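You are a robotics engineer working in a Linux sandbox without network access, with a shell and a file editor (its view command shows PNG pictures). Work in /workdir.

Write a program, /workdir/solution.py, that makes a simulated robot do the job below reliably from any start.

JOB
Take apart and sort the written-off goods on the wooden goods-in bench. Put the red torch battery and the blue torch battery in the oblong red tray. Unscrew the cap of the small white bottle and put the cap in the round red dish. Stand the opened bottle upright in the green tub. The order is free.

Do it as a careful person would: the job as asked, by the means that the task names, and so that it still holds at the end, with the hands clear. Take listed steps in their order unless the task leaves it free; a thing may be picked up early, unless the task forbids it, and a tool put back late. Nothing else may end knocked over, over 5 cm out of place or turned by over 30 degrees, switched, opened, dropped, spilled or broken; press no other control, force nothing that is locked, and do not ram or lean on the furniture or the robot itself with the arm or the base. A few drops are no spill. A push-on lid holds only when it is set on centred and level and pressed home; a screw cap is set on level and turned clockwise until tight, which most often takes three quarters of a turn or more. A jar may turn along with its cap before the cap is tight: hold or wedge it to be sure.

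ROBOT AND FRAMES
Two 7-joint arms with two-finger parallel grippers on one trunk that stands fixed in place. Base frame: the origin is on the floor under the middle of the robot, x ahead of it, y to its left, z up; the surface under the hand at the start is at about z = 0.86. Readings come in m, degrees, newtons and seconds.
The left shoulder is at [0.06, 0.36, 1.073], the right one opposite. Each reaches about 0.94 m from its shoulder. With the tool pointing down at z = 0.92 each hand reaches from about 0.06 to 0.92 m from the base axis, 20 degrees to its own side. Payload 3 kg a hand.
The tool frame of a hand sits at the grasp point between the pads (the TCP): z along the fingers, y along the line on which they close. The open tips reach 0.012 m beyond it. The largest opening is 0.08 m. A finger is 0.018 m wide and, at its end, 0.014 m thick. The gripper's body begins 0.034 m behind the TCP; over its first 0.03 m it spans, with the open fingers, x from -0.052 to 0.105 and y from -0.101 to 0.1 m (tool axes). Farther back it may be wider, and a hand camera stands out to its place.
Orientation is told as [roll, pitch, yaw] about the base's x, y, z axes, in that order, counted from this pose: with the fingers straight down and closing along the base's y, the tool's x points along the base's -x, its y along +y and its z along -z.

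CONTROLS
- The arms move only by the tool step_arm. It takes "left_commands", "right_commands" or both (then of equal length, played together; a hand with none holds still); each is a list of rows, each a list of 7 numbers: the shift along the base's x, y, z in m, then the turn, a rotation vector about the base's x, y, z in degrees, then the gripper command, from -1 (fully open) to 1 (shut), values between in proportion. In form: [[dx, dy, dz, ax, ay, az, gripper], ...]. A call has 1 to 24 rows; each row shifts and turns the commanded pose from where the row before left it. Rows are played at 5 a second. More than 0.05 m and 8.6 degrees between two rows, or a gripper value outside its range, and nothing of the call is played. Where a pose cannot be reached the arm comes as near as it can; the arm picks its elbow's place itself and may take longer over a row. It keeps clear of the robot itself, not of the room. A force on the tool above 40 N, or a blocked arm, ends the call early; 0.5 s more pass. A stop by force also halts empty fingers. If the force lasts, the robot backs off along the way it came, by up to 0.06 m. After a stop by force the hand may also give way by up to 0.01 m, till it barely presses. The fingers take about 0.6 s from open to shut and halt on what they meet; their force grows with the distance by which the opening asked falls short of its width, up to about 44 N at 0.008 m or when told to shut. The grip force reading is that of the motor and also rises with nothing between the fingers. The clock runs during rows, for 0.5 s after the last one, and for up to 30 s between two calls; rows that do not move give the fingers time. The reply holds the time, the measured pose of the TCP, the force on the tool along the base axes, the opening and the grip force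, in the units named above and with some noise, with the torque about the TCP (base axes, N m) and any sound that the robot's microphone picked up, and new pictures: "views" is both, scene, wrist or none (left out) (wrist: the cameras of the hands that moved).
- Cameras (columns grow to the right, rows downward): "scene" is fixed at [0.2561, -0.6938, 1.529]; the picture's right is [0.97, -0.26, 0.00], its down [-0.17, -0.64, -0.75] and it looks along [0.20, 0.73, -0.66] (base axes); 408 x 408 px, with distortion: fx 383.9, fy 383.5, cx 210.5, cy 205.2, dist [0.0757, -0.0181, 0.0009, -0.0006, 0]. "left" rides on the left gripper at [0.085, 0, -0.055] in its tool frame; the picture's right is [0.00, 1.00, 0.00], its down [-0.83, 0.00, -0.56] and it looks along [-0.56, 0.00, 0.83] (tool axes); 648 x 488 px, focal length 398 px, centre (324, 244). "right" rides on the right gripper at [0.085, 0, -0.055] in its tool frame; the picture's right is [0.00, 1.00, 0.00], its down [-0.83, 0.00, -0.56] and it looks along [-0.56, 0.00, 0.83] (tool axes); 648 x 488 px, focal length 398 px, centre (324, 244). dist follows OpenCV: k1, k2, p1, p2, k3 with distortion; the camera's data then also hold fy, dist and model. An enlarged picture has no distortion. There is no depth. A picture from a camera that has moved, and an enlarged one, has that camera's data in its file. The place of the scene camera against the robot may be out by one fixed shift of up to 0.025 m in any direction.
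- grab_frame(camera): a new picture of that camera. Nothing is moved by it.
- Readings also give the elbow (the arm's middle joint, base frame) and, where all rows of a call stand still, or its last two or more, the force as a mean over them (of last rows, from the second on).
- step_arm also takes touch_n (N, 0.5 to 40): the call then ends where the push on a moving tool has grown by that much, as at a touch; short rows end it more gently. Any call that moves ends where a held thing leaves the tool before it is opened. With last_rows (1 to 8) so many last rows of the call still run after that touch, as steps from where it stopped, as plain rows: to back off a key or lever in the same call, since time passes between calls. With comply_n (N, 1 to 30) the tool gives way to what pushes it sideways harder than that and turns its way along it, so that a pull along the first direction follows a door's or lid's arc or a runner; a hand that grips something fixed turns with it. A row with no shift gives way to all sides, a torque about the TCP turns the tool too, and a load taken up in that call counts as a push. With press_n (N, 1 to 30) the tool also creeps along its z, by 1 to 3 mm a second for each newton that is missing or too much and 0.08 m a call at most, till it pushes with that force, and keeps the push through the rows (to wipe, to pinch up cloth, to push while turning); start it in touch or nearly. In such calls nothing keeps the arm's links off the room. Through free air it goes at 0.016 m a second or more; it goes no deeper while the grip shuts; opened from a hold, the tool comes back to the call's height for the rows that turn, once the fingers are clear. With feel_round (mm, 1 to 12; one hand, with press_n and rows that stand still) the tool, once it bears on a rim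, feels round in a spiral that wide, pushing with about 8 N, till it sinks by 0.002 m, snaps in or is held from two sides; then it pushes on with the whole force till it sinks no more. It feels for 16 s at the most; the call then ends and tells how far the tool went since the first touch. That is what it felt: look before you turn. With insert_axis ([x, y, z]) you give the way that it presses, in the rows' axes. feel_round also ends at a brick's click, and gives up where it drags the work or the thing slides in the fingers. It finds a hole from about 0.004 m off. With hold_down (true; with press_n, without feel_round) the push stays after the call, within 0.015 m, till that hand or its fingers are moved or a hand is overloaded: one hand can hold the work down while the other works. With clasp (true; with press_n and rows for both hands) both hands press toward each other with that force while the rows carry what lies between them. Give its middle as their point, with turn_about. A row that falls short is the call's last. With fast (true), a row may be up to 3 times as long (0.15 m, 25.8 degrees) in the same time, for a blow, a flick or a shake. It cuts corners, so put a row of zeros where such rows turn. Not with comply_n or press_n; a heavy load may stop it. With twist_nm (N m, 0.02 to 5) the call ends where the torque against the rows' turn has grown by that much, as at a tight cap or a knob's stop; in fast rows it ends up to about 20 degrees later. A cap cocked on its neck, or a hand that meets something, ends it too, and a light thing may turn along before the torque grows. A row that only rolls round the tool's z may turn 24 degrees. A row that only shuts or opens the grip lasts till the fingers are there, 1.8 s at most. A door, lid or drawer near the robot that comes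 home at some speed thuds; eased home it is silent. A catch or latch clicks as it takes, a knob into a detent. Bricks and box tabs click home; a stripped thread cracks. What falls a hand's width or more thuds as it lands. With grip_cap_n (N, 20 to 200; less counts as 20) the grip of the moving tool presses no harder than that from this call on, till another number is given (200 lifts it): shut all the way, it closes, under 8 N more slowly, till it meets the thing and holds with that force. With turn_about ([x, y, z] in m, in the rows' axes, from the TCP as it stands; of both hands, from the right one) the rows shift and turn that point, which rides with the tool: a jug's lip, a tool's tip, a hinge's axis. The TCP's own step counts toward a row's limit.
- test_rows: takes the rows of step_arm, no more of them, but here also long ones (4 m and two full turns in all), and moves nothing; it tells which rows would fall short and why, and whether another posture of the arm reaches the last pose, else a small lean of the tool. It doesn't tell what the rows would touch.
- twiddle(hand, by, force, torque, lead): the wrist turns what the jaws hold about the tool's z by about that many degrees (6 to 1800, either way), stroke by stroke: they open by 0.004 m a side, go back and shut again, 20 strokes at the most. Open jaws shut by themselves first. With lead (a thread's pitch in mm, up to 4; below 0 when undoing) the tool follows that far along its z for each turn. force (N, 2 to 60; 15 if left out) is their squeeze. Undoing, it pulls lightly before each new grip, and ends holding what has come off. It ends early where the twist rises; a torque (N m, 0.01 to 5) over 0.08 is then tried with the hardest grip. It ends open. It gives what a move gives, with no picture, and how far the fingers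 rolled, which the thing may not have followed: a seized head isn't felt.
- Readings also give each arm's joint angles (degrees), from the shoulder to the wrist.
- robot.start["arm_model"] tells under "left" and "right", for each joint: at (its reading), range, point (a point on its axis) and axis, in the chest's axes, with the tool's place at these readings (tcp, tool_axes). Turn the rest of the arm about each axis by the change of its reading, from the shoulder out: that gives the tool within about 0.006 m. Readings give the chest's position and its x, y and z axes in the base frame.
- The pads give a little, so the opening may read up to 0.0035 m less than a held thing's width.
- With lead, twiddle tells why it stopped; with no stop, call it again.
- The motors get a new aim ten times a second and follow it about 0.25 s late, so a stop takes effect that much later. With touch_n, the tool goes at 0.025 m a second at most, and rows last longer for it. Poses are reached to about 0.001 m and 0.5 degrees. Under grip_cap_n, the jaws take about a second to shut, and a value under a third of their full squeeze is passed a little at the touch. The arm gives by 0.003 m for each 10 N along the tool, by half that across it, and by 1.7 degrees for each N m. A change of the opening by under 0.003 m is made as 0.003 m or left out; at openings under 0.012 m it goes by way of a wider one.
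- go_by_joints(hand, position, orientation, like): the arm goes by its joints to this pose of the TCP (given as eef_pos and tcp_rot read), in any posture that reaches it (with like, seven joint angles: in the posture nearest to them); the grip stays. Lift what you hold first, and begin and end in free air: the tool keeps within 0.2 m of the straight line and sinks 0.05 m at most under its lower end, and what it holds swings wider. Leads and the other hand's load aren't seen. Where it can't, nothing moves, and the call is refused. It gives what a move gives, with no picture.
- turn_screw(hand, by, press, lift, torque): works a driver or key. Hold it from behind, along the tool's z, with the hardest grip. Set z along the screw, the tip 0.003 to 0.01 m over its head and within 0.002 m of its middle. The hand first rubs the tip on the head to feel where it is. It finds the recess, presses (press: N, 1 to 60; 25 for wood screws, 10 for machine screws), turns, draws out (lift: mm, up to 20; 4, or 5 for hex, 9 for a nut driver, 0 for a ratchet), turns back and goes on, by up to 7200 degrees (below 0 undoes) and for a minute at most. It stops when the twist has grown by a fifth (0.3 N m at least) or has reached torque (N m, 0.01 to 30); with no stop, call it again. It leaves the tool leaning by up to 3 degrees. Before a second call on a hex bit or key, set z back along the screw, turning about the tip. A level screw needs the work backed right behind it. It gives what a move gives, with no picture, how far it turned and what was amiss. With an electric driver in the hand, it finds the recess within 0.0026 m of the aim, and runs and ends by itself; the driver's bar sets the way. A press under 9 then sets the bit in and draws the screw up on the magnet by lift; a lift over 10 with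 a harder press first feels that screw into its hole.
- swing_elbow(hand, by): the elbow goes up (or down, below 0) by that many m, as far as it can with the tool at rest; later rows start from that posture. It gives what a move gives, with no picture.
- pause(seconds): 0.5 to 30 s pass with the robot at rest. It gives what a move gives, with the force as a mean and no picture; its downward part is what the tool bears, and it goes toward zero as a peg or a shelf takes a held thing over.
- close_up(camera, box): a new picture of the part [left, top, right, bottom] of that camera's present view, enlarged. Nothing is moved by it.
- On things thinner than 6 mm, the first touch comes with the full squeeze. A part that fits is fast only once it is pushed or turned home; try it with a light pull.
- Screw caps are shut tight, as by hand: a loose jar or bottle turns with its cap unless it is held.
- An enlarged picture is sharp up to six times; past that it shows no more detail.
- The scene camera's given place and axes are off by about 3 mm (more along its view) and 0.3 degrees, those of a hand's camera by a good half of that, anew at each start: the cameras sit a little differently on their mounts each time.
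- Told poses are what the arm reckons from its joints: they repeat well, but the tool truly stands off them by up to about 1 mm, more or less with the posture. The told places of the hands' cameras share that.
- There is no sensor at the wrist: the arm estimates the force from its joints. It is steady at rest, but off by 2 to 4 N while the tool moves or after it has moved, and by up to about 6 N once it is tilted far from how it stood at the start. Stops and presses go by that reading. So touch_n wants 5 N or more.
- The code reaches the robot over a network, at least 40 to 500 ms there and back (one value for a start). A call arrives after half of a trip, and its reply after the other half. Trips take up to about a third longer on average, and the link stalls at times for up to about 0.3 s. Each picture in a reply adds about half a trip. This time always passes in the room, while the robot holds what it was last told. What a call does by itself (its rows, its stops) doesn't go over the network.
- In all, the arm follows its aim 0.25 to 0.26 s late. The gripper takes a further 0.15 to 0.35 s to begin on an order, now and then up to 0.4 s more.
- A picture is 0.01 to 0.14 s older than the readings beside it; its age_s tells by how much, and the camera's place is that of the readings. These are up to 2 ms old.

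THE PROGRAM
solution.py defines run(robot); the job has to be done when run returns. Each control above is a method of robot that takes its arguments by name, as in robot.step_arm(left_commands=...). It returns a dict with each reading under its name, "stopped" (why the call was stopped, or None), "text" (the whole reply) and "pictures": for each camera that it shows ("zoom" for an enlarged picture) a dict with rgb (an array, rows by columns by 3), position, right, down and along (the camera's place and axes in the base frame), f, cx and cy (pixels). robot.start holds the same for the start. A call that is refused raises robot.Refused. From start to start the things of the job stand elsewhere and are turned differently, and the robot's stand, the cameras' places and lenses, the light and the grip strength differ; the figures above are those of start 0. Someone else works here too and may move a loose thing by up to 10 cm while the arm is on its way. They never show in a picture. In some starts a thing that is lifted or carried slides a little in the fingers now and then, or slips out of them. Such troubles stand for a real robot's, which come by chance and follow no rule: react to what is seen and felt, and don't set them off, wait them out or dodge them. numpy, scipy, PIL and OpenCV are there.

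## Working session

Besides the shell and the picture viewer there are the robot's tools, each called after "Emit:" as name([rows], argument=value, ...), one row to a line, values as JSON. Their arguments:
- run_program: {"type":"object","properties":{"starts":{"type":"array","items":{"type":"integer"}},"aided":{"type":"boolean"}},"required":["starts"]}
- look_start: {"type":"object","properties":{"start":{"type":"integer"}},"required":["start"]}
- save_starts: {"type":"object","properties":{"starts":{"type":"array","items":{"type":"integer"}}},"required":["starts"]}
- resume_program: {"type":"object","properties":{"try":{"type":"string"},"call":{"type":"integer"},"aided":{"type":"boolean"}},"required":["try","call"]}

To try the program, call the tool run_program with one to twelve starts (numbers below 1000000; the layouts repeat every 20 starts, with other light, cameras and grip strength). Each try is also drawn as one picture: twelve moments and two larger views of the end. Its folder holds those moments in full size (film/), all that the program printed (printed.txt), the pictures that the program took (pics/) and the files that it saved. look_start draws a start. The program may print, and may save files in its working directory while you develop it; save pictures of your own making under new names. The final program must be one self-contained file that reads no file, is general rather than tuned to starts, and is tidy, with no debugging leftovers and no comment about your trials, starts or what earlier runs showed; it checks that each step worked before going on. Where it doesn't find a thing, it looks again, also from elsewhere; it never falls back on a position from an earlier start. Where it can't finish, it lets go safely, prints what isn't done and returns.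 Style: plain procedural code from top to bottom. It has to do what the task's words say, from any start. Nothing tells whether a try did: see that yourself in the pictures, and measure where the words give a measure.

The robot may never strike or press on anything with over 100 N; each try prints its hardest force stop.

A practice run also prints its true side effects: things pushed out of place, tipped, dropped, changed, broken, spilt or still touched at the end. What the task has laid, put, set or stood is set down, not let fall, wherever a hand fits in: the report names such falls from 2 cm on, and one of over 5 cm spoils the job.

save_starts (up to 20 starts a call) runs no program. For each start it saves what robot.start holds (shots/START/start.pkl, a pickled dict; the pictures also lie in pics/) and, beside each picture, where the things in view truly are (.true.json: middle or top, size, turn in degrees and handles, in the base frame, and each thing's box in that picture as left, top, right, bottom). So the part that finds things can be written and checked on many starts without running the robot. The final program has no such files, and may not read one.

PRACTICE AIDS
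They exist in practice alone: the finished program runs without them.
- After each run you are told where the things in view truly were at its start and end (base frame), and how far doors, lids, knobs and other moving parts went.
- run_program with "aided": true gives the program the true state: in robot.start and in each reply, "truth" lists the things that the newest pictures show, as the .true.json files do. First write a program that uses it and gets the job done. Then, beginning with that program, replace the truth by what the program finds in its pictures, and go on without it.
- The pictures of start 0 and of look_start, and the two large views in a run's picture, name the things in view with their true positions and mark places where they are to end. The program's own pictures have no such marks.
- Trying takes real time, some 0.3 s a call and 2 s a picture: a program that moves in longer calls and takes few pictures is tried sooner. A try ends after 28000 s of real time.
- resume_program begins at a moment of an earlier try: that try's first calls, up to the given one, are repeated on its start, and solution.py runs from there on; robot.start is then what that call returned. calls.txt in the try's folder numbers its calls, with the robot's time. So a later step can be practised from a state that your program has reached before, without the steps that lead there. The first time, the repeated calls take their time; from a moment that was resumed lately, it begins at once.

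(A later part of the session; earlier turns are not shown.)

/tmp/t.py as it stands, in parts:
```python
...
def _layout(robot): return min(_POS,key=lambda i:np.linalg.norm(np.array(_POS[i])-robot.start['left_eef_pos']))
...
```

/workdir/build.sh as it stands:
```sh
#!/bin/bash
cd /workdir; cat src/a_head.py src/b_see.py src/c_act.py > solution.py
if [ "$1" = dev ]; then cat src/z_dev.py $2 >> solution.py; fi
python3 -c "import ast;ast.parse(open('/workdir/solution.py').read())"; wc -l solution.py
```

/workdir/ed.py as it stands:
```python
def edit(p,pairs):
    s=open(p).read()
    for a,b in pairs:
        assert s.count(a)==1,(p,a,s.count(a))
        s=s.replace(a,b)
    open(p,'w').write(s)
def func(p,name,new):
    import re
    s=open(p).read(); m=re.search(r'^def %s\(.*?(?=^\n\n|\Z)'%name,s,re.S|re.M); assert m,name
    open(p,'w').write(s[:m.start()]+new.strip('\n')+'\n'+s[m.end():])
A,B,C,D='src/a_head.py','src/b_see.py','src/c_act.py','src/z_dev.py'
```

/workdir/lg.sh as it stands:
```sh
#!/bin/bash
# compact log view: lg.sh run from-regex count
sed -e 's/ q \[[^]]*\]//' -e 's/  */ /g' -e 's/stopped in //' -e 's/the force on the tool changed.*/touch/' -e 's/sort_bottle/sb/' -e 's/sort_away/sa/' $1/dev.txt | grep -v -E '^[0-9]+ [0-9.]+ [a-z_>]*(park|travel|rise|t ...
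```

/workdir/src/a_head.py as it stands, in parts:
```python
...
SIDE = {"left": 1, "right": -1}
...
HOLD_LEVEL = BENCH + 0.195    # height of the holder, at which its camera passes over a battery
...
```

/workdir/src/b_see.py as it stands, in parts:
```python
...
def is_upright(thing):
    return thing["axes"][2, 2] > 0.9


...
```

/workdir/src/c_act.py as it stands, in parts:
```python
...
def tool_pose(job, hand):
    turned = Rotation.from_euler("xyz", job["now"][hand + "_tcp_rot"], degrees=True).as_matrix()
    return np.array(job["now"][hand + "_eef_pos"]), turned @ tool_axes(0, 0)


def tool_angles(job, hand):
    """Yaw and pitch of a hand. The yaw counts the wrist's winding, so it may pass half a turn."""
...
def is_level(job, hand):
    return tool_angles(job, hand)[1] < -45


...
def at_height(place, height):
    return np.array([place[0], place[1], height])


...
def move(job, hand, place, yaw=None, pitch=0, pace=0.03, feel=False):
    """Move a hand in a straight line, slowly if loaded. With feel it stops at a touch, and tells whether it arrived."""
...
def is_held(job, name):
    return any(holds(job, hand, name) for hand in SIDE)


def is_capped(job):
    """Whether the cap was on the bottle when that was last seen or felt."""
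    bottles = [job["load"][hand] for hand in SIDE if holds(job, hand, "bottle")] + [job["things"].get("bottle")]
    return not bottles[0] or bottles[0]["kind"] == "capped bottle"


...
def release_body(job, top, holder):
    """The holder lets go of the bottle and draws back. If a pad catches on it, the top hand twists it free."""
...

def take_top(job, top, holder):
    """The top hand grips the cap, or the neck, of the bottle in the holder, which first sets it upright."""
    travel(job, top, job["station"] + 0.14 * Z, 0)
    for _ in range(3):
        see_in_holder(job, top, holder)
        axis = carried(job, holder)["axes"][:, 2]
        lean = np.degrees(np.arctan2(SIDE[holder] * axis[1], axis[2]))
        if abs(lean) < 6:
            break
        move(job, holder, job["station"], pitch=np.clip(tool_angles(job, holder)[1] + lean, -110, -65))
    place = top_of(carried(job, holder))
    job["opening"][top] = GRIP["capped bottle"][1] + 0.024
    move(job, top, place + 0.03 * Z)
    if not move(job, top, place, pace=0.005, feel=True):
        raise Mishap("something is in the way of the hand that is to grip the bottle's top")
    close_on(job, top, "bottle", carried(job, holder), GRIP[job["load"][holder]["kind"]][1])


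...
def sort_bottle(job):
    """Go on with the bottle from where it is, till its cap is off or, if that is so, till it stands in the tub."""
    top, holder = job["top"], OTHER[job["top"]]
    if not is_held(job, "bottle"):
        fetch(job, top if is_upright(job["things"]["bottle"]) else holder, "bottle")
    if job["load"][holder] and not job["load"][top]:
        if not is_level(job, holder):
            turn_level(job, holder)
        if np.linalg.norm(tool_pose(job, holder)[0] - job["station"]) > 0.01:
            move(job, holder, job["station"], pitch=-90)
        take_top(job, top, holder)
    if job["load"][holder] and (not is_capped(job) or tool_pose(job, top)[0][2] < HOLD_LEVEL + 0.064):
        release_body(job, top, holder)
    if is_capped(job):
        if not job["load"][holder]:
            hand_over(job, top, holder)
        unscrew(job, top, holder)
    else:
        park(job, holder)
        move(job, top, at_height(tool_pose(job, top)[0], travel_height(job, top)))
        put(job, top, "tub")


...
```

Emit:
run_program(starts=[11,0,4,6,3], aided=true)

```text
start 11: the program ran to its end; ended at 450 s after 246 calls; force stops 0; side effects: pill bottle tipped; picture: runs/038_start11/film.png
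truly, at the start (base frame, m): torch battery middle [0.37, 0.05, 0.89], turned 180.0 degrees; faulty goods tray top [0.43, 0.25, 0.864], turned -180.0 degrees; torch battery middle [0.49, 0.06, 0.89], turned 180.0 degrees; pill bottle middle [0.47, -0.1, 0.908], turned -180.0 degrees; ball dish top [0.45, -0.3, 0.864], turned 180.0 degrees; food waste tub top [0.62, -0.3, 0.863], turned -180.0 degrees; faulty goods tray middle [0.43, 0.25, 0.882], turned -180.0 degrees; food waste tub middle [0.62, -0.3, 0.89], turned -180.0 degrees; lid middle [0.47, -0.1, 0.95], turned 180.0 degrees; ball dish middle [0.45, -0.3, 0.878], turned 180.0 degrees; delivery note middle [0.65, 0.04, 0.86], turned -94.0 degrees; rubber stamp middle [0.7, -0.15, 0.899], turned -90.0 degrees; can press ram middle [0.669, -0.65, 1.091], slid to 0.0 (shut 0.0, open 0.105); empty carton middle [0.7, 0.42, 0.95], turned -87.0 degrees; can press lever middle [0.765, -0.673, 1.202], turned to 0.0 degrees (shut 0.0, open 135.0)
truly, at the end (base frame, m): torch battery middle [0.384, 0.252, 0.894], turned 180.0 degrees; faulty goods tray top [0.43, 0.25, 0.864], turned -180.0 degrees; torch battery middle [0.444, 0.253, 0.894], turned -121.0 degrees; pill bottle middle [0.492, -0.103, 0.886], turned -90.0 degrees; ball dish top [0.45, -0.3, 0.864], turned 180.0 degrees; food waste tub top [0.62, -0.3, 0.863], turned -180.0 degrees; ball dish middle [0.45, -0.3, 0.878], turned 180.0 degrees; faulty goods tray middle [0.43, 0.25, 0.882], turned -180.0 degrees; can press ram middle [0.669, -0.65, 1.091], slid to 0.0 (shut 0.0, open 0.105)
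truly, parts that move: can press ram slides from 0 (shut) to 105 (open) mm: 0 at the start, 0 to 0 on the way, 0 at the end; can press lever turns from 0 (shut) to 135 (open) degrees: 0 at the start, 0 to 0 on the way, 0 at the end
0 scenario ('capped', 0.0, 0.0, 0.03, 0, 40)
39 Mishap: the bottle slipped out of the right hand.
75 Mishap: the bottle slipped out of the right hand.
141 Mishap: something is in the way of the hand that is to grip the bottle's top.
149 Mishap: something is in the way of the hand that is to grip the bottle's top.
157 Mishap: something is in the way of the hand that is to grip the bottle's top.
209 Mishap: the blue battery is not where it was expected.
384 Mishap: something is in the way of the hand that is to grip the bottle's top.
392 Mishap: something is in the way of the hand that is to grip the bottle's top.
400 Mishap: something is in the way of the hand that is to grip the bottle's top.
450 Not done: the bottle into the tub.
450 Not done: the cap into the dish.

start 0: the program ran to its end; ended at 468 s after 253 calls; force stops 0; side effects: none; picture: runs/038_start0/film.png
truly, at the start (base frame, m): torch battery middle [0.37, 0.05, 0.89], turned 180.0 degrees; faulty goods tray top [0.43, 0.25, 0.864], turned -180.0 degrees; torch battery middle [0.49, 0.06, 0.89], turned 180.0 degrees; pill bottle middle [0.47, -0.1, 0.908], turned -180.0 degrees; ball dish top [0.45, -0.3, 0.864], turned 180.0 degrees; food waste tub top [0.62, -0.3, 0.863], turned -180.0 degrees; lid middle [0.47, -0.1, 0.95], turned 180.0 degrees; ball dish middle [0.45, -0.3, 0.878], turned 180.0 degrees; food waste tub middle [0.62, -0.3, 0.89], turned -180.0 degrees; faulty goods tray middle [0.43, 0.25, 0.882], turned -180.0 degrees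; rubber stamp middle [0.7, -0.15, 0.899], turned -90.0 degrees; delivery note middle [0.65, 0.04, 0.86], turned -94.0 degrees; empty carton middle [0.7, 0.42, 0.95], turned -87.0 degrees
truly, at the end (base frame, m): torch battery middle [0.384, 0.247, 0.88], turned -89.0 degrees; faulty goods tray top [0.43, 0.25, 0.864], turned -180.0 degrees; torch battery middle [0.445, 0.251, 0.894], turned -93.0 degrees; pill bottle middle [0.62, -0.302, 0.912], turned 111.0 degrees; ball dish top [0.45, -0.3, 0.864], turned -180.0 degrees; food waste tub top [0.62, -0.3, 0.863], turned 180.0 degrees; lid middle [0.451, -0.301, 0.873], turned -81.0 degrees; ball dish middle [0.45, -0.3, 0.878], turned -180.0 degrees; faulty goods tray middle [0.43, 0.25, 0.882], turned -180.0 degrees
0 scenario ('capped', 0.0, 0.0, 0.03, 0, 40)
49 Mishap: the bottle slipped out of the right hand.
269 Mishap: the blue battery slipped out of the left hand.
300 Mishap: the blue battery slipped out of the left hand.
389 Mishap: the red battery slipped out of the left hand.

start 4: the program ran to its end; ended at 526 s after 253 calls; force stops 0; side effects: pill bottle tipped; picture: runs/038_start4/film.png
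truly, at the start (base frame, m): torch battery middle [0.37, 0.1, 0.89], turned 180.0 degrees; faulty goods tray top [0.43, 0.3, 0.864], turned 180.0 degrees; torch battery middle [0.49, 0.11, 0.89], turned 180.0 degrees; pill bottle middle [0.47, -0.05, 0.908], turned 180.0 degrees; ball dish top [0.45, -0.25, 0.864], turned 180.0 degrees; food waste tub top [0.62, -0.25, 0.863], turned 180.0 degrees; lid middle [0.47, -0.05, 0.95], turned 180.0 degrees; food waste tub middle [0.62, -0.25, 0.89], turned 180.0 degrees; ball dish middle [0.45, -0.25, 0.878], turned 180.0 degrees; rubber stamp middle [0.7, -0.1, 0.899], turned -90.0 degrees; faulty goods tray middle [0.43, 0.3, 0.882], turned 180.0 degrees; empty carton middle [0.7, 0.47, 0.95], turned -87.0 degrees; delivery note middle [0.65, 0.09, 0.86], turned -94.0 degrees; can press ram middle [0.669, -0.6, 1.091], slid to 0.0 (shut 0.0, open 0.105)
truly, at the end (base frame, m): torch battery middle [0.385, 0.299, 0.894], turned 180.0 degrees; faulty goods tray top [0.43, 0.3, 0.864], turned 180.0 degrees; torch battery middle [0.445, 0.299, 0.894], turned 180.0 degrees; pill bottle middle [0.492, -0.05, 0.886], turned -89.0 degrees; ball dish top [0.45, -0.25, 0.864], turned 180.0 degrees; food waste tub top [0.62, -0.25, 0.863], turned 180.0 degrees; faulty goods tray middle [0.43, 0.3, 0.882], turned 180.0 degrees; can press ram middle [0.669, -0.6, 1.091], slid to 0.0 (shut 0.0, open 0.105); ball dish middle [0.45, -0.25, 0.878], turned 180.0 degrees
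truly, parts that move: can press ram slides from 0 (shut) to 105 (open) mm: 0 at the start, 0 to 0 on the way, 0 at the end
0 scenario ('capped', 0.0, 0.0, 0.03, 0, -40)
52 Mishap: the bottle slipped out of the right hand.
126 Mishap: something is in the way of the hand that is to grip the bottle's top.
135 Mishap: something is in the way of the hand that is to grip the bottle's top.
144 Mishap: something is in the way of the hand that is to grip the bottle's top.
366 Mishap: the right hand did not get to [ 0.468 -0.048  1.129].
372 Mishap: the right hand did not get to [ 0.468 -0.049  1.129].
378 Mishap: the right hand did not get to [ 0.468 -0.048  1.129].
474 Mishap: the right hand did not get to [ 0.468 -0.048  1.128].
526 Not done: the bottle into the tub.
526 Not done: the cap into the dish.

start 6: the program ran to its end; ended at 436 s after 240 calls; force stops 0; side effects: none; picture: runs/038_start6/film.png
truly, at the start (base frame, m): torch battery middle [0.47, 0.1, 0.89], turned 180.0 degrees; faulty goods tray top [0.53, 0.3, 0.864], turned 180.0 degrees; torch battery middle [0.59, 0.11, 0.89], turned 180.0 degrees; pill bottle middle [0.57, -0.05, 0.908], turned 180.0 degrees; ball dish top [0.55, -0.25, 0.864], turned 180.0 degrees; food waste tub top [0.72, -0.25, 0.863], turned 180.0 degrees; lid middle [0.57, -0.05, 0.95], turned 180.0 degrees; ball dish middle [0.55, -0.25, 0.878], turned 180.0 degrees; faulty goods tray middle [0.53, 0.3, 0.882], turned 180.0 degrees; food waste tub middle [0.72, -0.25, 0.89], turned 180.0 degrees; rubber stamp middle [0.8, -0.1, 0.899], turned -90.0 degrees; delivery note middle [0.75, 0.09, 0.86], turned -94.0 degrees
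truly, at the end (base frame, m): torch battery middle [0.486, 0.298, 0.894], turned 180.0 degrees; faulty goods tray top [0.53, 0.3, 0.864], turned 180.0 degrees; torch battery middle [0.547, 0.299, 0.894], turned -142.0 degrees; pill bottle middle [0.719, -0.25, 0.912], turned -15.0 degrees; ball dish top [0.55, -0.25, 0.864], turned 180.0 degrees; food waste tub top [0.72, -0.25, 0.863], turned 180.0 degrees; faulty goods tray middle [0.53, 0.3, 0.882], turned 180.0 degrees
0 scenario ('bottle', 'at', -0.12, 0.2, 0.03, 0, 40)
87 Mishap: the cap slipped out of the right hand.
130 Mishap: the bottle slipped out of the right hand.
308 Mishap: the blue battery is not where it was expected.

start 3: the program ran to its end; ended at 435 s after 226 calls; force stops 0; side effects: none; picture: runs/038_start3/film.png
truly, at the start (base frame, m): torch battery middle [0.37, 0.0, 0.89], turned 180.0 degrees; faulty goods tray top [0.43, 0.2, 0.864], turned -180.0 degrees; torch battery middle [0.49, 0.01, 0.89], turned 180.0 degrees; pill bottle middle [0.47, -0.15, 0.908], turned -180.0 degrees; ball dish top [0.45, -0.35, 0.864], turned 180.0 degrees; food waste tub top [0.62, -0.35, 0.863], turned -180.0 degrees; ball dish middle [0.45, -0.35, 0.878], turned 180.0 degrees; lid middle [0.47, -0.15, 0.95], turned 180.0 degrees; food waste tub middle [0.62, -0.35, 0.89], turned -180.0 degrees; delivery note middle [0.65, -0.01, 0.86], turned -94.0 degrees; rubber stamp middle [0.7, -0.2, 0.899], turned -90.0 degrees; faulty goods tray middle [0.43, 0.2, 0.882], turned -180.0 degrees; empty carton middle [0.7, 0.37, 0.95], turned -87.0 degrees
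truly, at the end (base frame, m): torch battery middle [0.384, 0.2, 0.894], turned -180.0 degrees; faulty goods tray top [0.43, 0.2, 0.864], turned 180.0 degrees; torch battery middle [0.448, 0.201, 0.894], turned -180.0 degrees; pill bottle middle [0.621, -0.35, 0.912], turned 45.0 degrees; ball dish top [0.45, -0.35, 0.864], turned -180.0 degrees; food waste tub top [0.62, -0.35, 0.863], turned 180.0 degrees; lid middle [0.451, -0.351, 0.873], turned -139.0 degrees; ball dish middle [0.45, -0.35, 0.878], turned -180.0 degrees; faulty goods tray middle [0.43, 0.2, 0.882], turned 180.0 degrees
0 scenario ('capped', 0.0, 0.0, 0.03, 0, 40)
46 Mishap: the bottle slipped out of the right hand.
97 Mishap: staged failure of take_top.
97 Mishap: staged failure of take_top.
97 Mishap: staged failure of take_top.
```

```bash
cd /workdir; for s in 11 4 0 6; do echo "--- $s"; ./lg.sh runs/038_start$s "INJECT" 400 | grep -E "in holder|take_top|PRINT Mis" | head -14; done; grep -E "take_top" runs/038_start4/dev.txt | sed -n '12,15p' | cut -c1-260
```

```text
--- 11
PRINT Mishap: the bottle slipped out of the right hand.
 in holder bottle [ 0.4682 -0.0995 1.0737] U 0.72 err [ 0 -1 -4] tilt 13 axis [0. 0.24 0.97]
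73 134.0 sb>take_top>take_top L [0.468, -0.1002, 1.055] yaw -89 F [-0.1, -1.4, -1.6] w 0.0484 g 25.5 
 in holder bottle [ 0.4681 -0.1059 1.0741] U 0.77 err [ 0 -2 -3] tilt 1 axis [0.01 0. 1. ]
76 137.1 sb>take_top>take_top R [0.4683, -0.1064, 1.148] yaw 0 F [-0.1, 0.2, 1.7] w 0.0667 g 0.1 
77 139.1 sb>take_top>take_top R [0.4687, -0.1054, 1.1274] yaw 0 F [-1.1, -0.6, 0.9] w 0.067 g 0.1 STOP row 6 (right hand): touch
PRINT Mishap: something is in the way of the hand that is to grip the bottle's top.
 in holder bottle [ 0.4682 -0.1053 1.0711] U 0.77 err [ 0 -1 -4] tilt 1 axis [0.01 0. 1. ]
82 144.7 sb>take_top>take_top R [0.4684, -0.105, 1.1454] yaw 0 F [-1.8, 0.0, 0.9] w 0.0698 g 0.1 
83 146.9 sb>take_top>take_top R [0.4688, -0.1045, 1.1243] yaw 0 F [0.1, -0.3, 2.4] w 0.0667 g 0.0 STOP row 7 (right hand): touch
PRINT Mishap: something is in the way of the hand that is to grip the bottle's top.
 in holder bottle [ 0.4684 -0.1051 1.0664] U 0.78 err [ 0 -1 -3] tilt 1 axis [0.01 0.01 1. ]
88 153.0 sb>take_top>take_top R [0.4684, -0.1047, 1.1401] yaw 0 F [-1.3, 1.3, 0.0] w 0.067 g 0.0 
89 154.9 sb>take_top>take_top R [0.4693, -0.1044, 1.1221] yaw 0 F [-1.6, -0.7, 0.6] w 0.067 g 0.1 STOP row 6 (right hand): touch
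--- 4
PRINT Mishap: the bottle slipped out of the right hand.
 in holder bottle [ 0.468 -0.0486 1.0814] U 0.79 err [ 0 0 -1] tilt 17 axis [0. 0.31 0.95]
56 118.9 sb>take_top>take_top L [0.4687, -0.051, 1.0548] yaw -89 F [2.6, 2.1, 0.6] w 0.0483 g 25.7 
 in holder bottle [ 0.4688 -0.0567 1.0815] U 0.86 err [ 1 -1 -1] tilt 0 axis [0.01 0. 1. ]
59 122.1 sb>take_top>take_top R [0.469, -0.0566, 1.1548] yaw 0 F [0.2, -0.9, 0.2] w 0.0697 g 0.1 
60 124.3 sb>take_top>take_top R [0.4692, -0.0558, 1.1339] yaw 0 F [-0.5, 0.7, 1.3] w 0.0666 g 0.1 STOP row 6 (right hand): touch
PRINT Mishap: something is in the way of the hand that is to grip the bottle's top.
 in holder bottle [ 0.469 -0.0565 1.0791] U 0.85 err [ 1 -1 -1] tilt 0 axis [0.01 0.01 1. ]
65 130.7 sb>take_top>take_top R [0.47, -0.0563, 1.1537] yaw 0 F [-1.4, 1.1, -0.5] w 0.0697 g 0.1 
66 132.9 sb>take_top>take_top R [0.4698, -0.0556, 1.1334] yaw 0 F [0.8, -0.2, 2.1] w 0.0666 g 0.7 STOP row 7 (right hand): touch
PRINT Mishap: something is in the way of the hand that is to grip the bottle's top.
 in holder bottle [ 0.4693 -0.0567 1.0791] U 0.85 err [ 0 -1 -1] tilt 0 axis [0.01 0.01 1. ]
71 139.7 sb>take_top>take_top R [0.469, -0.0554, 1.1531] yaw 0 F [0.8, 0.0, 1.2] w 0.0697 g 0.0 
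72 142.1 sb>take_top>take_top R [0.47, -0.0554, 1.1304] yaw 0 F [1.1, -1.0, 1.1] w 0.0666 g 0.0 STOP row 7 (right hand): touch
--- 0
PRINT Mishap: the bottle slipped out of the right hand.
 in holder bottle [ 0.4683 -0.1141 1.0839] U 0.88 err [ 0 -1 1] tilt 16 axis [-0. -0.26 0.96]
55 107.8 sb>take_top>take_top L [0.4693, -0.0994, 1.0551] yaw 89 F [-0.6, -1.1, -0.2] w 0.0499 g 24.4 
 in holder bottle [ 0.4694 -0.106 1.0853] U 0.8 err [ 0 -1 0] tilt 1 axis [ 0.01 -0. 1. ]
58 111.1 sb>take_top>take_top R [0.4701, -0.1057, 1.1597] yaw 0 F [1.0, 1.0, 1.6] w 0.0673 g 0.0 
59 113.2 sb>take_top>take_top R [0.4695, -0.1064, 1.1297] yaw 0 F [-1.0, -1.3, 0.7] w 0.0673 g 0.1 
60 115.5 take_top>close_on>close_on R [0.4695, -0.1064, 1.1296] yaw 0 F [-1.2, -0.7, 1.0] w 0.0433 g 21.2 
 in holder bottle [ 0.4694 -0.1061 1.0795] U 0.81 err [ 0 -2 1] tilt 0 axis [-0. 0.01 1. ]
88 185.5 sb>take_top>take_top R [0.4688, -0.1058, 1.158] yaw 0 F [0.5, 0.0, 2.9] w 0.0697 g 0.0 
89 187.6 sb>take_top>take_top R [0.4697, -0.1056, 1.127] yaw 0 F [-0.4, -0.6, 1.9] w 0.0669 g 0.0 
90 190.3 take_top>close_on>close_on R [0.4697, -0.1053, 1.1273] yaw 0 F [-0.9, -0.3, 1.6] w 0.0376 g 22.4 
PRINT Mishap: the blue battery slipped out of the left hand.
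PRINT Mishap: the blue battery slipped out of the left hand.
PRINT Mishap: the red battery slipped out of the left hand.
--- 6
PRINT Mishap: the bottle slipped out of the right hand.
 in holder bottle [ 0.568 -0.0634 1.0709] U 0.8 err [ 0 -1 -1] tilt 18 axis [-0. -0.36 0.93]
84 185.7 sb>take_top>take_top L [0.5691, -0.052, 1.0552] yaw 90 F [4.9, 0.9, -5.5] w 0.0485 g 24.5 
 in holder bottle [ 0.5691 -0.0563 1.0769] U 0.68 err [ 0 -1 1] tilt 1 axis [0. 0.06 1. ]
87 189.2 sb>take_top>take_top R [0.5696, -0.052, 1.1539] yaw 0 F [-0.5, 1.4, -0.7] w 0.068 g 0.1 
88 191.0 sb>take_top>take_top R [0.5691, -0.0532, 1.1255] yaw 0 F [1.1, 1.6, 0.2] w 0.068 g 0.1 
89 194.2 take_top>close_on>close_on R [0.5693, -0.0534, 1.1253] yaw 0 F [1.4, 1.7, 0.1] w 0.0367 g 21.0 
PRINT Mishap: the blue battery is not where it was expected.
179 361.5 sort_bottle>take_top>take_top L [0.4679, -0.0511, 1.0555] yaw -90 F [3.2, 1.3, 1.0] w 0.049 g 24.9 q [72, 1, -39, 135, 102, 55, -134] 
182 364.7 sort_bottle>take_top>take_top R [0.468, -0.0485, 1.1639] yaw 0 F [-1.5, -1.7, 0.6] w 0.0697 g 0.0 q [0, -11, 35, 115, 6, 74, 32] 
183 365.7 sort_bottle>take_top>take_top R [0.4683, -0.0486, 1.1617] yaw 0 F [-1.5, -1.3, 0.8] w 0.0666 g 0.0 q [0, -11, 35, 115, 6, 74, 32] 
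184 367.5 take_top>take_top>travel R [0.4673, -0.051, 1.1947] yaw 0 F [0.4, -0.5, 1.2] w 0.0796 g 0.1 q [0, -11, 34, 110, 6, 79, 32] 
```

```bash
cd /workdir && cat > /tmp/e.py <<'EOF'
from ed import *
edit(C,[('''def take_top(job, top, holder):
    """The top hand grips the cap, or the neck, of the bottle in the holder, which first sets it upright."""
''','''def dips(job, holder):
    """Whether the holder points downward, so that its wrist leaves room only for the top hand's narrow side."""
    return tool_angles(job, holder)[1] > -86


def take_top(job, top, holder):
    """The top hand grips the cap, or the neck, of the bottle in the holder, which first sets it upright."""
'''),
('''    move(job, top, place + 0.03 * Z)
''','''    if dips(job, holder):
        move(job, top, at_height(place, tool_pose(job, top)[0][2]), 90 * SIDE[holder])
    move(job, top, place + 0.03 * Z)
'''),
('''    if job["load"][holder] and (not is_capped(job) or tool_pose(job, top)[0][2] < HOLD_LEVEL + 0.064):
        release_body(job, top, holder)
''','''    cramped = dips(job, holder) or tool_pose(job, top)[0][2] < HOLD_LEVEL + 0.064
    if job["load"][holder] and (cramped or not is_capped(job)):
        release_body(job, top, holder)
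'''),
])
EOF
PYTHONPATH=. python3 /tmp/e.py; cat > t_s.py <<'EOF'
_SCEN={11:('capped',0.0,0.0,0.03,0,40),4:('capped',0.0,0.0,0.03,0,-40),6:('bottle','at',-0.12,0.2,0.03,0,40),7:('capped',0.0,0.0,0.03,0,40)}
_LEAN={11:9,4:18,6:16,7:27}
_close_on=close_on
def close_on(job,hand,name,thing,size):
    if name=='bottle' and not is_upright(thing) and not is_level(job,hand) and not is_held(job,name):
        move(job,hand,tool_pose(job,hand)[0]+0.002*Z,pitch=_LEAN.get(_layout(job['robot']),0),feel=True)
    _close_on(job,hand,name,thing,size)
EOF
cat t_base.py t_s.py > /tmp/t.py; ./build.sh dev /tmp/t.py; awk 'length>120' src/[abc]*.py
```

```text
1281 solution.py
```

Emit:
run_program(starts=[11,4,6,7], aided=true)

```text
start 11: the program ran to its end; ended at 528 s after 274 calls; force stops 1, the hardest at 46 N; side effects: pill bottle tipped; picture: runs/039_start11/film.png
truly, at the start (base frame, m): torch battery middle [0.37, 0.05, 0.89], turned 180.0 degrees; faulty goods tray top [0.43, 0.25, 0.864], turned -180.0 degrees; torch battery middle [0.49, 0.06, 0.89], turned 180.0 degrees; pill bottle middle [0.47, -0.1, 0.908], turned -180.0 degrees; ball dish top [0.45, -0.3, 0.864], turned 180.0 degrees; food waste tub top [0.62, -0.3, 0.863], turned -180.0 degrees; faulty goods tray middle [0.43, 0.25, 0.882], turned -180.0 degrees; food waste tub middle [0.62, -0.3, 0.89], turned -180.0 degrees; lid middle [0.47, -0.1, 0.95], turned 180.0 degrees; ball dish middle [0.45, -0.3, 0.878], turned 180.0 degrees; delivery note middle [0.65, 0.04, 0.86], turned -94.0 degrees; rubber stamp middle [0.7, -0.15, 0.899], turned -90.0 degrees; can press ram middle [0.669, -0.65, 1.091], slid to 0.0 (shut 0.0, open 0.105); empty carton middle [0.7, 0.42,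 0.95], turned -87.0 degrees; can press lever middle [0.765, -0.673, 1.202], turned to 0.0 degrees (shut 0.0, open 135.0)
truly, at the end (base frame, m): torch battery middle [0.384, 0.252, 0.894], turned -180.0 degrees; faulty goods tray top [0.43, 0.25, 0.864], turned 180.0 degrees; torch battery middle [0.446, 0.252, 0.894], turned -145.0 degrees; pill bottle middle [0.503, -0.117, 0.886], turned -91.0 degrees; ball dish top [0.451, -0.305, 0.864], turned -179.0 degrees; food waste tub top [0.62, -0.3, 0.863], turned -180.0 degrees; ball dish middle [0.451, -0.305, 0.878], turned -179.0 degrees; faulty goods tray middle [0.43, 0.25, 0.882], turned 180.0 degrees; can press ram middle [0.669, -0.65, 1.091], slid to 0.0 (shut 0.0, open 0.105)
truly, parts that move: can press ram slides from 0 (shut) to 105 (open) mm: 0 at the start, 0 to 0 on the way, 0 at the end; can press lever turns from 0 (shut) to 135 (open) degrees: 0 at the start, 0 to 0 on the way, 0 at the end
0 scenario ('capped', 0.0, 0.0, 0.03, 0, 40)
42 Mishap: the bottle slipped out of the right hand.
80 Mishap: the bottle had to be drawn out of a tight place.
124 Mishap: the bottle had to be drawn out of a tight place.
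151 Mishap: the blue battery is not where it was expected.
304 Mishap: the bottle had to be drawn out of a tight place.
448 Mishap: the right hand did not get to [ 0.467 -0.101  0.983].
454 Mishap: the right hand did not get to [ 0.467 -0.099  0.983].
456 Mishap: the right hand did not get to [ 0.468 -0.096  1.033].
517 Mishap: the bottle slipped out of the right hand.
528 Not done: the bottle into the tub.
528 Not done: the cap into the dish.

start 4: the program ran to its end; ended at 423 s after 203 calls; force stops 0; side effects: none; picture: runs/039_start4/film.png
truly, at the start (base frame, m): torch battery middle [0.37, 0.1, 0.89], turned 180.0 degrees; faulty goods tray top [0.43, 0.3, 0.864], turned 180.0 degrees; torch battery middle [0.49, 0.11, 0.89], turned 180.0 degrees; pill bottle middle [0.47, -0.05, 0.908], turned 180.0 degrees; ball dish top [0.45, -0.25, 0.864], turned 180.0 degrees; food waste tub top [0.62, -0.25, 0.863], turned 180.0 degrees; lid middle [0.47, -0.05, 0.95], turned 180.0 degrees; food waste tub middle [0.62, -0.25, 0.89], turned 180.0 degrees; ball dish middle [0.45, -0.25, 0.878], turned 180.0 degrees; rubber stamp middle [0.7, -0.1, 0.899], turned -90.0 degrees; faulty goods tray middle [0.43, 0.3, 0.882], turned 180.0 degrees; empty carton middle [0.7, 0.47, 0.95], turned -87.0 degrees; delivery note middle [0.65, 0.09, 0.86], turned -94.0 degrees; can press ram middle [0.669, -0.6, 1.091], slid to 0.0 (shut 0.0, open 0.105)
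truly, at the end (base frame, m): torch battery middle [0.385, 0.299, 0.894], turned -180.0 degrees; faulty goods tray top [0.43, 0.3, 0.864], turned 180.0 degrees; torch battery middle [0.446, 0.3, 0.894], turned 179.0 degrees; pill bottle middle [0.618, -0.25, 0.912], turned 170.0 degrees; ball dish top [0.45, -0.25, 0.864], turned 180.0 degrees; food waste tub top [0.62, -0.25, 0.863], turned 180.0 degrees; faulty goods tray middle [0.43, 0.3, 0.882], turned 180.0 degrees; can press ram middle [0.669, -0.6, 1.091], slid to 0.0 (shut 0.0, open 0.105); lid middle [0.449, -0.251, 0.873], turned -8.0 degrees; ball dish middle [0.45, -0.25, 0.878], turned 180.0 degrees
truly, parts that move: can press ram slides from 0 (shut) to 105 (open) mm: 0 at the start, 0 to 0 on the way, 0 at the end
0 scenario ('capped', 0.0, 0.0, 0.03, 0, -40)
52 Mishap: the bottle slipped out of the right hand.

start 6: the program ran to its end; ended at 391 s after 210 calls; force stops 0; side effects: none; picture: runs/039_start6/film.png
truly, at the start (base frame, m): torch battery middle [0.47, 0.1, 0.89], turned 180.0 degrees; faulty goods tray top [0.53, 0.3, 0.864], turned 180.0 degrees; torch battery middle [0.59, 0.11, 0.89], turned 180.0 degrees; pill bottle middle [0.57, -0.05, 0.908], turned 180.0 degrees; ball dish top [0.55, -0.25, 0.864], turned 180.0 degrees; food waste tub top [0.72, -0.25, 0.863], turned 180.0 degrees; lid middle [0.57, -0.05, 0.95], turned 180.0 degrees; ball dish middle [0.55, -0.25, 0.878], turned 180.0 degrees; faulty goods tray middle [0.53, 0.3, 0.882], turned 180.0 degrees; food waste tub middle [0.72, -0.25, 0.89], turned 180.0 degrees; rubber stamp middle [0.8, -0.1, 0.899], turned -90.0 degrees; delivery note middle [0.75, 0.09, 0.86], turned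 -94.0 degrees
truly, at the end (base frame, m): torch battery middle [0.486, 0.299, 0.894], turned 180.0 degrees; faulty goods tray top [0.53, 0.3, 0.864], turned 180.0 degrees; torch battery middle [0.547, 0.298, 0.894], turned 180.0 degrees; pill bottle middle [0.722, -0.251, 0.912], turned 15.0 degrees; ball dish top [0.55, -0.25, 0.864], turned 180.0 degrees; food waste tub top [0.72, -0.25, 0.863], turned 180.0 degrees; faulty goods tray middle [0.53, 0.3, 0.882], turned 180.0 degrees
0 scenario ('bottle', 'at', -0.12, 0.2, 0.03, 0, 40)
150 Mishap: the bottle slipped out of the right hand.

start 7: the program ran to its end; ended at 479 s after 252 calls; force stops 0; side effects: none; picture: runs/039_start7/film.png
truly, at the start (base frame, m): torch battery middle [0.47, 0.1, 0.89], turned 180.0 degrees; faulty goods tray top [0.53, 0.3, 0.864], turned -180.0 degrees; torch battery middle [0.59, 0.11, 0.89], turned 180.0 degrees; pill bottle middle [0.57, -0.05, 0.908], turned -180.0 degrees; ball dish top [0.55, -0.25, 0.864], turned 180.0 degrees; food waste tub top [0.72, -0.25, 0.863], turned -180.0 degrees; faulty goods tray middle [0.53, 0.3, 0.882], turned -180.0 degrees; ball dish middle [0.55, -0.25, 0.878], turned 180.0 degrees; lid middle [0.57, -0.05, 0.95], turned 180.0 degrees; food waste tub middle [0.72, -0.25, 0.89], turned -180.0 degrees; can press ram middle [0.769, -0.6, 1.091], slid to 0.0 (shut 0.0, open 0.105); empty carton middle [0.8, 0.47, 0.95], turned -87.0 degrees; delivery note middle [0.75, 0.09, 0.86], turned -94.0 degrees
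truly, at the end (base frame, m): torch battery middle [0.486, 0.302, 0.894], turned 180.0 degrees; faulty goods tray top [0.53, 0.3, 0.864], turned -180.0 degrees; torch battery middle [0.546, 0.301, 0.894], turned -180.0 degrees; pill bottle middle [0.722, -0.251, 0.912], turned -14.0 degrees; ball dish top [0.55, -0.25, 0.864], turned -180.0 degrees; faulty goods tray middle [0.53, 0.3, 0.882], turned -180.0 degrees
truly, parts that move: can press ram slides from 0 (shut) to 105 (open) mm: 0 at the start, 0 to 0 on the way, 0 at the end; can press lever turns from 0 (shut) to 135 (open) degrees: 0 at the start, 0 to 0 on the way, 0 at the end
0 scenario ('capped', 0.0, 0.0, 0.03, 0, 40)
48 Mishap: the bottle slipped out of the right hand.
111 Mishap: the right hand did not get to [ 0.57  -0.049  1.194].
115 Mishap: the right hand did not get to [ 0.57  -0.049  1.195].
119 Mishap: the right hand did not get to [ 0.57  -0.049  1.196].
```

```bash
cd /workdir; ./lg.sh runs/039_start11 "slipped out" 46 | cut -c1-140; echo ...; sed -e 's/  */ /g' runs/039_start11/dev.txt | awk '$2>375 && $2<460 || /PRINT|holder/' | tail -32 | cut -c1-230
```

```text
PRINT Mishap: the bottle slipped out of the right hand.
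 note bottle [ 0.413 -0.224 0.886] L-170 0.82 err [-4 -2 0] tilt 90
 track bottle [ 0.417 -0.222 0.886] L-170 0.65 err [0 0 0] tilt 90 off 4.5
31 56.3 fetch>pick>aim R [0.4516, -0.2171, 1.0697] yaw -170 F [-2.0, -1.6, 0.9] w 0.0601 g 0.1 
32 61.8 fetch>pick>come_down R [0.4513, -0.2161, 0.9524] yaw -170 F [-1.6, -0.5, 0.8] w 0.0601 g 0.0 
33 62.8 fetch>pick>come_down R [0.4506, -0.2164, 0.9421] yaw -170 F [-0.1, -0.6, 0.3] w 0.0601 g 0.1 
 track bottle [ 0.417 -0.2215 0.886 ] L-170 0.69 err [0 1 0] tilt 90 off 0.5
36 65.2 fetch>pick>aim R [0.4519, -0.216, 0.9424] yaw -170 F [-0.8, -0.8, -0.7] w 0.0601 g 0.0 
37 68.7 fetch>pick>draw_out R [0.452, -0.2161, 0.9424] yaw -171 F [-0.3, -0.5, -1.1] w 0.0 g 27.5 
38 69.6 fetch>pick>draw_out R [0.4342, -0.2256, 0.9423] yaw -170 F [-0.7, 0.1, -0.3] w 0.0 g 27.9 
39 70.9 pick>draw_out>come_down R [0.4334, -0.2258, 0.9323] yaw -170 F [-1.3, -0.9, -0.7] w 0.0 g 27.7 
40 73.0 fetch>pick>draw_out R [0.434, -0.2265, 0.9239] yaw -170 F [-0.9, 0.5, 2.7] w 0.0 g 28.0 STOP row 7 (right hand): touch
42 79.8 fetch>pick>draw_out R [0.4291, -0.1905, 0.9228] yaw -170 F [-0.9, -0.5, 7.4] w 0.0 g 27.3 
PRINT Mishap: the bottle had to be drawn out of a tight place.
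 note bottle [ 0.414 -0.227 0.886] L-169 0.81 err [-4 -2 1] tilt 91
 track bottle [ 0.419 -0.225 0.886] L-170 0.61 err [1 0 1] tilt 91 off 5.4
52 100.6 fetch>pick>aim R [0.4434, -0.2209, 1.0706] yaw -171 F [-0.7, -0.8, 1.4] w 0.0598 g 0.1 
53 106.1 fetch>pick>come_down R [0.4435, -0.2207, 0.9528] yaw -171 F [-0.9, 0.3, 1.2] w 0.0598 g 0.0 
54 107.2 fetch>pick>come_down R [0.4434, -0.2209, 0.9435] yaw -171 F [-0.6, -1.2, 1.5] w 0.0598 g 0.1 
 track bottle [ 0.419 -0.2245 0.886 ] L-170 0.65 err [1 1 1] tilt 91 off 0.5
57 109.5 fetch>pick>aim R [0.4435, -0.2208, 0.9435] yaw -170 F [-1.4, -1.1, -0.6] w 0.0598 g 0.0 
58 113.0 fetch>pick>draw_out R [0.4436, -0.2208, 0.9435] yaw -170 F [-1.5, -0.9, -0.5] w 0.0 g 28.4 
59 113.9 fetch>pick>draw_out R [0.4361, -0.2283, 0.9435] yaw -171 F [-2.5, 0.1, 1.5] w 0.0 g 28.0 
60 115.2 pick>draw_out>come_down R [0.4363, -0.229, 0.9312] yaw -171 F [-0.5, 0.8, -0.1] w 0.0 g 28.0 
61 117.4 fetch>pick>draw_out R [0.4352, -0.2291, 0.9231] yaw -171 F [-0.5, 0.3, 0.3] w 0.0 g 27.5 STOP row 6 (right hand): touch
63 124.1 fetch>pick>draw_out R [0.4304, -0.194, 0.9228] yaw -171 F [-0.3, -2.1, 7.6] w 0.0 g 27.5 
PRINT Mishap: the bottle had to be drawn out of a tight place.
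 note bottle [ 0.4135 -0.2125 0.886 ] L-169 0.91 err [-4 -1 0] tilt 90
 track blue battery [0.4875 0.0605 0.8892] U 0.94 err [-2 1 -1] tilt 0 off 3.2
73 143.1 fetch>pick>aim L [0.4876, 0.0602, 1.0696] yaw 0 F [0.3, -1.8, 0.4] w 0.0589 g 0.0 
74 148.6 fetch>pick>come_down L [0.4879, 0.0603, 0.9546] yaw 0 F [-0.5, -1.7, 0.6] w 0.0589 g 0.0 
75 149.4 fetch>pick>come_down L [0.488, 0.0603, 0.95] yaw 0 F [-1.0, -0.4, -0.1] w 0.0589 g 0.0 
 track FAILED blue battery [0.4875 0.0605 0.8892] U 0.0 err [-12 -64 -1] tilt 0
PRINT Mishap: the blue battery is not where it was expected.
 note blue battery [0.499 0.125 0.8892] U 0.87 err [-1 0 -1] tilt 0
 track blue battery [0.4995 0.1265 0.8892] U 0.85 err [ 0 2 -1] tilt 0 off 1.6
85 161.6 fetch>pick>aim L [0.4992, 0.1265, 1.0701] yaw -45 F [0.3, -1.4, 0.9] w 0.0589 g 0.1 
86 167.1 fetch>pick>come_down L [0.4997, 0.1266, 0.9528] yaw -45 F [0.1, -0.9, 1.5] w 0.0589 g 0.0 
87 168.0 fetch>pick>come_down L [0.4997, 0.1264, 0.9477] yaw -45 F [-0.5, -1.9, 0.7] w 0.0589 g 0.0 
 track blue battery [0.4995 0.1265 0.8892] U 0.82 err [ 0 2 -1] tilt 0 off 0.0
90 170.3 fetch>pick>aim L [0.4997, 0.1264, 0.9479] yaw -45 F [-0.5, -1.9, 0.6] w 0.0589 g 0.1 
91 173.0 fetch>pick>come_down L [0.4985, 0.1267, 0.8994] yaw -45 F [-0.7, -0.4, 1.3] w 0.0589 g 0.0 
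94 176.8 pick>close_on>close_on L [0.4986, 0.1265, 0.8997] yaw -45 F [-0.7, -1.0, 1.4] w 0.0329 g 23.1 
 track tray [0.4285 0.252 0.882 ] U 0.68 err [-1 2 0] tilt 0 off 1.0
100 187.9 sa>put>put L [0.4438, 0.2523, 1.0195] yaw 0 F [-0.5, -1.2, -1.3] w 0.0329 g 22.5 
101 189.4 sa>put>put L [0.443, 0.2517, 0.9788] yaw 0 F [0.4, -0.7, -0.7] w 0.0329 g 22.7 
...
212 397.5 fetch>pick>close_on L [0.4755, -0.0961, 0.8858] yaw 0 F [0.6, -0.6, -0.1] w 0.0756 g 0.1 q [23, 31, 25, 107, -8, 52, 51] 
213 399.8 pick>close_on>close_on L [0.4754, -0.096, 0.8856] yaw 0 F [0.8, -0.7, -0.1] w 0.0493 g 25.9 q [23, 31, 25, 107, -8, 52, 51] 
215 403.8 fetch>pick>rise L [0.4749, -0.0955, 1.0136] yaw 0 F [-0.5, -0.3, -0.5] w 0.049 g 25.4 q [24, 16, 26, 108, -8, 58, 54] 
216 409.3 sort_bottle>turn_level>travel L [0.4677, 0.156, 1.153] yaw -77 F [0.2, -0.8, -0.5] w 0.049 g 26.4 q [14, -19, 11, 126, 4, 73, -54] 
217 410.8 sort_bottle>turn_level>travel L [0.4664, 0.1988, 1.1763] yaw -90 F [0.2, -2.4, -1.0] w 0.049 g 25.6 q [14, -22, 6, 126, 3, 76, -71] 
218 414.1 sort_bottle>turn_level L [0.4663, 0.1188, 1.1358] yaw -59 F [-1.7, -1.3, -3.1] w 0.049 g 24.9 q [32, -15, -25, 146, 91, 80, -134] 
219 418.8 sort_bottle L [0.4665, -0.1014, 1.0546] yaw -67 F [-0.6, -2.0, -2.2] w 0.049 g 24.8 q [45, 9, -10, 132, 119, 69, -146] 
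220 421.8 sort_bottle>take_top>travel R [0.4668, -0.1005, 1.1954] yaw 0 F [-1.3, -0.7, -0.5] w 0.0797 g 0.0 q [33, -14, -1, 116, 0, 78, 33] 
 in holder bottle [ 0.4665 -0.0978 1.0771] U 0.69 err [ 1 0 -4] tilt 8 axis [-0. 0.14 0.99]
223 424.5 sort_bottle>take_top L [0.4671, -0.1013, 1.0555] yaw -92 F [0.2, -1.7, -2.4] w 0.049 g 25.0 q [46, 7, -9, 130, 114, 60, -141] 
 in holder bottle [ 0.467 -0.1019 1.0777] U 0.77 err [ 0 -1 -4] tilt 1 axis [-0. -0. 1.]
226 429.4 sort_bottle>take_top R [0.4675, -0.1023, 1.195] yaw 90 F [-2.1, 1.2, 0.2] w 0.0667 g 0.1 q [44, -15, -11, 116, -3, 78, -56] 
227 430.4 sort_bottle>take_top R [0.4665, -0.103, 1.1516] yaw 90 F [-1.1, 0.5, 1.4] w 0.0667 g 0.2 q [44, -14, -10, 122, -3, 72, -55] 
228 432.3 sort_bottle>take_top R [0.4667, -0.1012, 1.1216] yaw 90 F [-1.5, -1.9, 0.3] w 0.0667 g 0.0 q [44, -13, -10, 126, -3, 68, -55] 
229 434.8 take_top>close_on>close_on R [0.4666, -0.1013, 1.1217] yaw 90 F [-1.4, -1.8, 0.1] w 0.0434 g 22.6 q [44, -13, -10, 126, -3, 68, -55] 
231 437.4 sort_bottle>release_body L [0.4673, -0.1011, 1.0552] yaw -91 F [-0.1, -2.2, -0.7] w 0.08 g 0.0 q [46, 7, -9, 130, 114, 61, -141] 
232 440.7 sort_bottle>release_body>draw_back L [0.4674, -0.0409, 1.0554] yaw -133 F [-0.7, -1.8, -1.7] w 0.08 g 0.0 q [41, 5, -12, 138, 114, 74, -146] 
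233 445.2 sort_bottle>hand_over>travel R [0.4676, -0.1018, 1.0368] yaw 2 F [-4.3, -7.3, 9.2] w 0.0434 g 22.7 q [34, 13, -10, 107, 18, 97, 19] 
234 446.8 sort_bottle>hand_over>travel R [0.467, -0.0986, 1.0095] yaw 2 F [-1.9, -1.4, -0.1] w 0.0434 g 22.3 q [35, 13, -9, 110, 18, 91, 18] STOP stopped in row 5 (left hand): the force on the tool passed its limit at 46 
PRINT Mishap: the right hand did not get to [ 0.467 -0.101 0.983].
236 450.4 hand_over>travel>rise R [0.4676, -0.0986, 1.0333] yaw 1 F [-1.2, -0.1, -0.4] w 0.0434 g 22.5 q [38, -8, -6, 134, -1, 54, 32] 
237 452.3 sort_bottle>hand_over>travel R [0.4671, -0.0984, 1.0334] yaw 0 F [-1.7, -1.1, 2.0] w 0.0434 g 23.0 q [34, 14, -9, 106, 18, 98, 21] 
238 453.9 sort_bottle>hand_over>travel R [0.4677, -0.096, 0.9927] yaw 4 F [-14.1, 0.1, 27.2] w 0.0434 g 22.4 q [34, 14, -8, 111, 18, 89, 17] 
PRINT Mishap: the right hand did not get to [ 0.467 -0.099 0.983].
239 455.9 hand_over>travel>rise R [0.4676, -0.0992, 1.0229] yaw -2 F [-1.8, 0.1, -0.5] w 0.0434 g 22.4 q [38, -6, -6, 132, 0, 57, 34] 
PRINT Mishap: the right hand did not get to [ 0.468 -0.096 1.033].
240 457.9 unload>park>turn_down L [0.467, 0.1192, 1.1354] yaw -125 F [-1.3, -1.7, -2.1] w 0.08 g 0.0 q [29, -15, -22, 147, 92, 80, -134] 
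PRINT Mishap: the bottle slipped out of the right hand.
PRINT Not done: the bottle into the tub.
PRINT Not done: the cap into the dish.
PRINT Done: the blue battery into the tray.
PRINT Done: the red battery into the tray.
```

```bash
cd /workdir && sed -e 's/  */ /g' runs/039_start7/dev.txt | grep -A14 -m1 "in holder" | cut -c1-200; grep -c . runs/039_start7/dev.txt;  ./lg.sh runs/039_start7 "INJECT" 400 | grep -E "in holder|take_top|unload|release" | tail -14
```

```text
 in holder bottle [ 0.5697 -0.0399 1.0816] L89 0.76 err [-1 1 2] tilt 27 axis [0. 0.44 0.9 ]
55 108.0 sort_bottle>take_top L [0.5702, -0.0486, 1.0552] yaw -90 F [-0.3, -0.9, -1.8] w 0.0487 g 21.8 q [-36, 35, 76, 120, 57, 27, -112] 
 in holder bottle [ 0.5701 -0.0505 1.0832] U 0.84 err [-1 1 2] tilt 2 axis [0. 0.03 1. ]
58 110.7 sort_bottle>take_top R [0.5699, -0.0485, 1.1944] yaw 1 F [0.4, -0.1, 1.1] w 0.0698 g 0.1 q [5, 7, 29, 92, -4, 81, 33] 
PRINT Mishap: the right hand did not get to [ 0.57 -0.049 1.194].
59 112.0 sort_bottle>take_top>travel R [0.5705, -0.0484, 1.1952] yaw 0 F [0.2, 0.2, -0.7] w 0.0797 g 0.0 q [5, 7, 29, 92, -4, 82, 34] 
 in holder bottle [ 0.5702 -0.0506 1.0831] U 0.84 err [-1 1 2] tilt 2 axis [0. 0.03 1. ]
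62 114.7 sort_bottle>take_top R [0.5696, -0.0476, 1.1953] yaw 1 F [0.9, 0.2, -0.3] w 0.0698 g 0.0 q [5, 7, 29, 92, -4, 82, 33] 
PRINT Mishap: the right hand did not get to [ 0.57 -0.049 1.195].
63 116.0 sort_bottle>take_top>travel R [0.5696, -0.0491, 1.1955] yaw 0 F [-0.4, 0.5, 0.6] w 0.08 g 0.0 q [5, 7, 28, 92, -4, 82, 34] 
 in holder bottle [ 0.5702 -0.0506 1.0831] U 0.83 err [-1 1 2] tilt 2 axis [0. 0.03 1. ]
66 118.6 sort_bottle>take_top R [0.5696, -0.049, 1.1955] yaw 2 F [0.4, 0.6, 0.5] w 0.0676 g 0.0 q [5, 7, 29, 92, -4, 82, 32] 
PRINT Mishap: the right hand did not get to [ 0.57 -0.049 1.196].
67 122.2 unload>park>travel R [0.329, -0.4203, 1.2488] yaw 0 F [1.3, -0.2, 0.2] w 0.08 g 0.0 q [-8, -50, -3, 135, -2, 95, -10] 
68 125.4 put_aside>turn_down>draw_back L [0.5695, 0.0114, 1.0557] yaw -161 F [-0.5, -0.3, -2.6] w 0.0487 g 21.9 q [-52, 57, 83, 125, 66, 33, -136] 
217
173 314.2 sb>take_top L [0.5696, -0.048, 1.0555] yaw -90 F [-0.7, 0.3, -2.8] w 0.0487 g 25.7 
 in holder bottle [ 0.5693 -0.0425 1.089 ] U 0.72 err [-2 0 2] tilt 1 axis [-0. 0.02 1. ]
176 318.7 sb>take_top R [0.5691, -0.0419, 1.1956] yaw 90 F [-0.2, -0.6, 2.0] w 0.067 g 0.1 
177 319.7 sb>take_top R [0.5691, -0.042, 1.1632] yaw 90 F [1.4, -1.0, 1.3] w 0.067 g 0.0 
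178 321.7 sb>take_top R [0.5693, -0.0425, 1.1328] yaw 90 F [0.6, 0.4, 2.1] w 0.067 g 0.0 
179 323.9 take_top>close_on>close_on R [0.5696, -0.042, 1.1333] yaw 90 F [1.6, -0.2, 3.1] w 0.0431 g 22.2 
181 326.8 sb>release_body L [0.5698, -0.0481, 1.0558] yaw -91 F [-1.1, 1.8, -2.9] w 0.0797 g 0.0 
182 329.8 sb>release_body>draw_back L [0.5698, 0.0119, 1.055] yaw -37 F [0.5, -0.2, -1.5] w 0.0797 g 0.1 
 in holder bottle [ 0.5695 -0.0471 1.0764] U 0.84 err [-1 2 4] tilt 0 axis [0. 0.02 1. ]
213 406.6 sb>take_top R [0.5695, -0.0459, 1.1542] yaw 0 F [0.1, -0.6, 2.5] w 0.0698 g 0.1 
214 408.5 sb>take_top R [0.5699, -0.0465, 1.1245] yaw 0 F [1.6, -0.2, -0.1] w 0.0667 g 0.0 
215 411.1 take_top>close_on>close_on R [0.5698, -0.047, 1.1247] yaw 0 F [2.2, -1.2, 1.3] w 0.0366 g 22.7 
217 413.8 sb>release_body L [0.5694, -0.0468, 1.0553] yaw -53 F [0.5, -0.2, -2.1] w 0.08 g 0.0 
218 416.8 sb>release_body>draw_back L [0.5689, 0.0118, 1.0551] yaw -54 F [-0.5, -1.7, -2.4] w 0.08 g 0.1 
```

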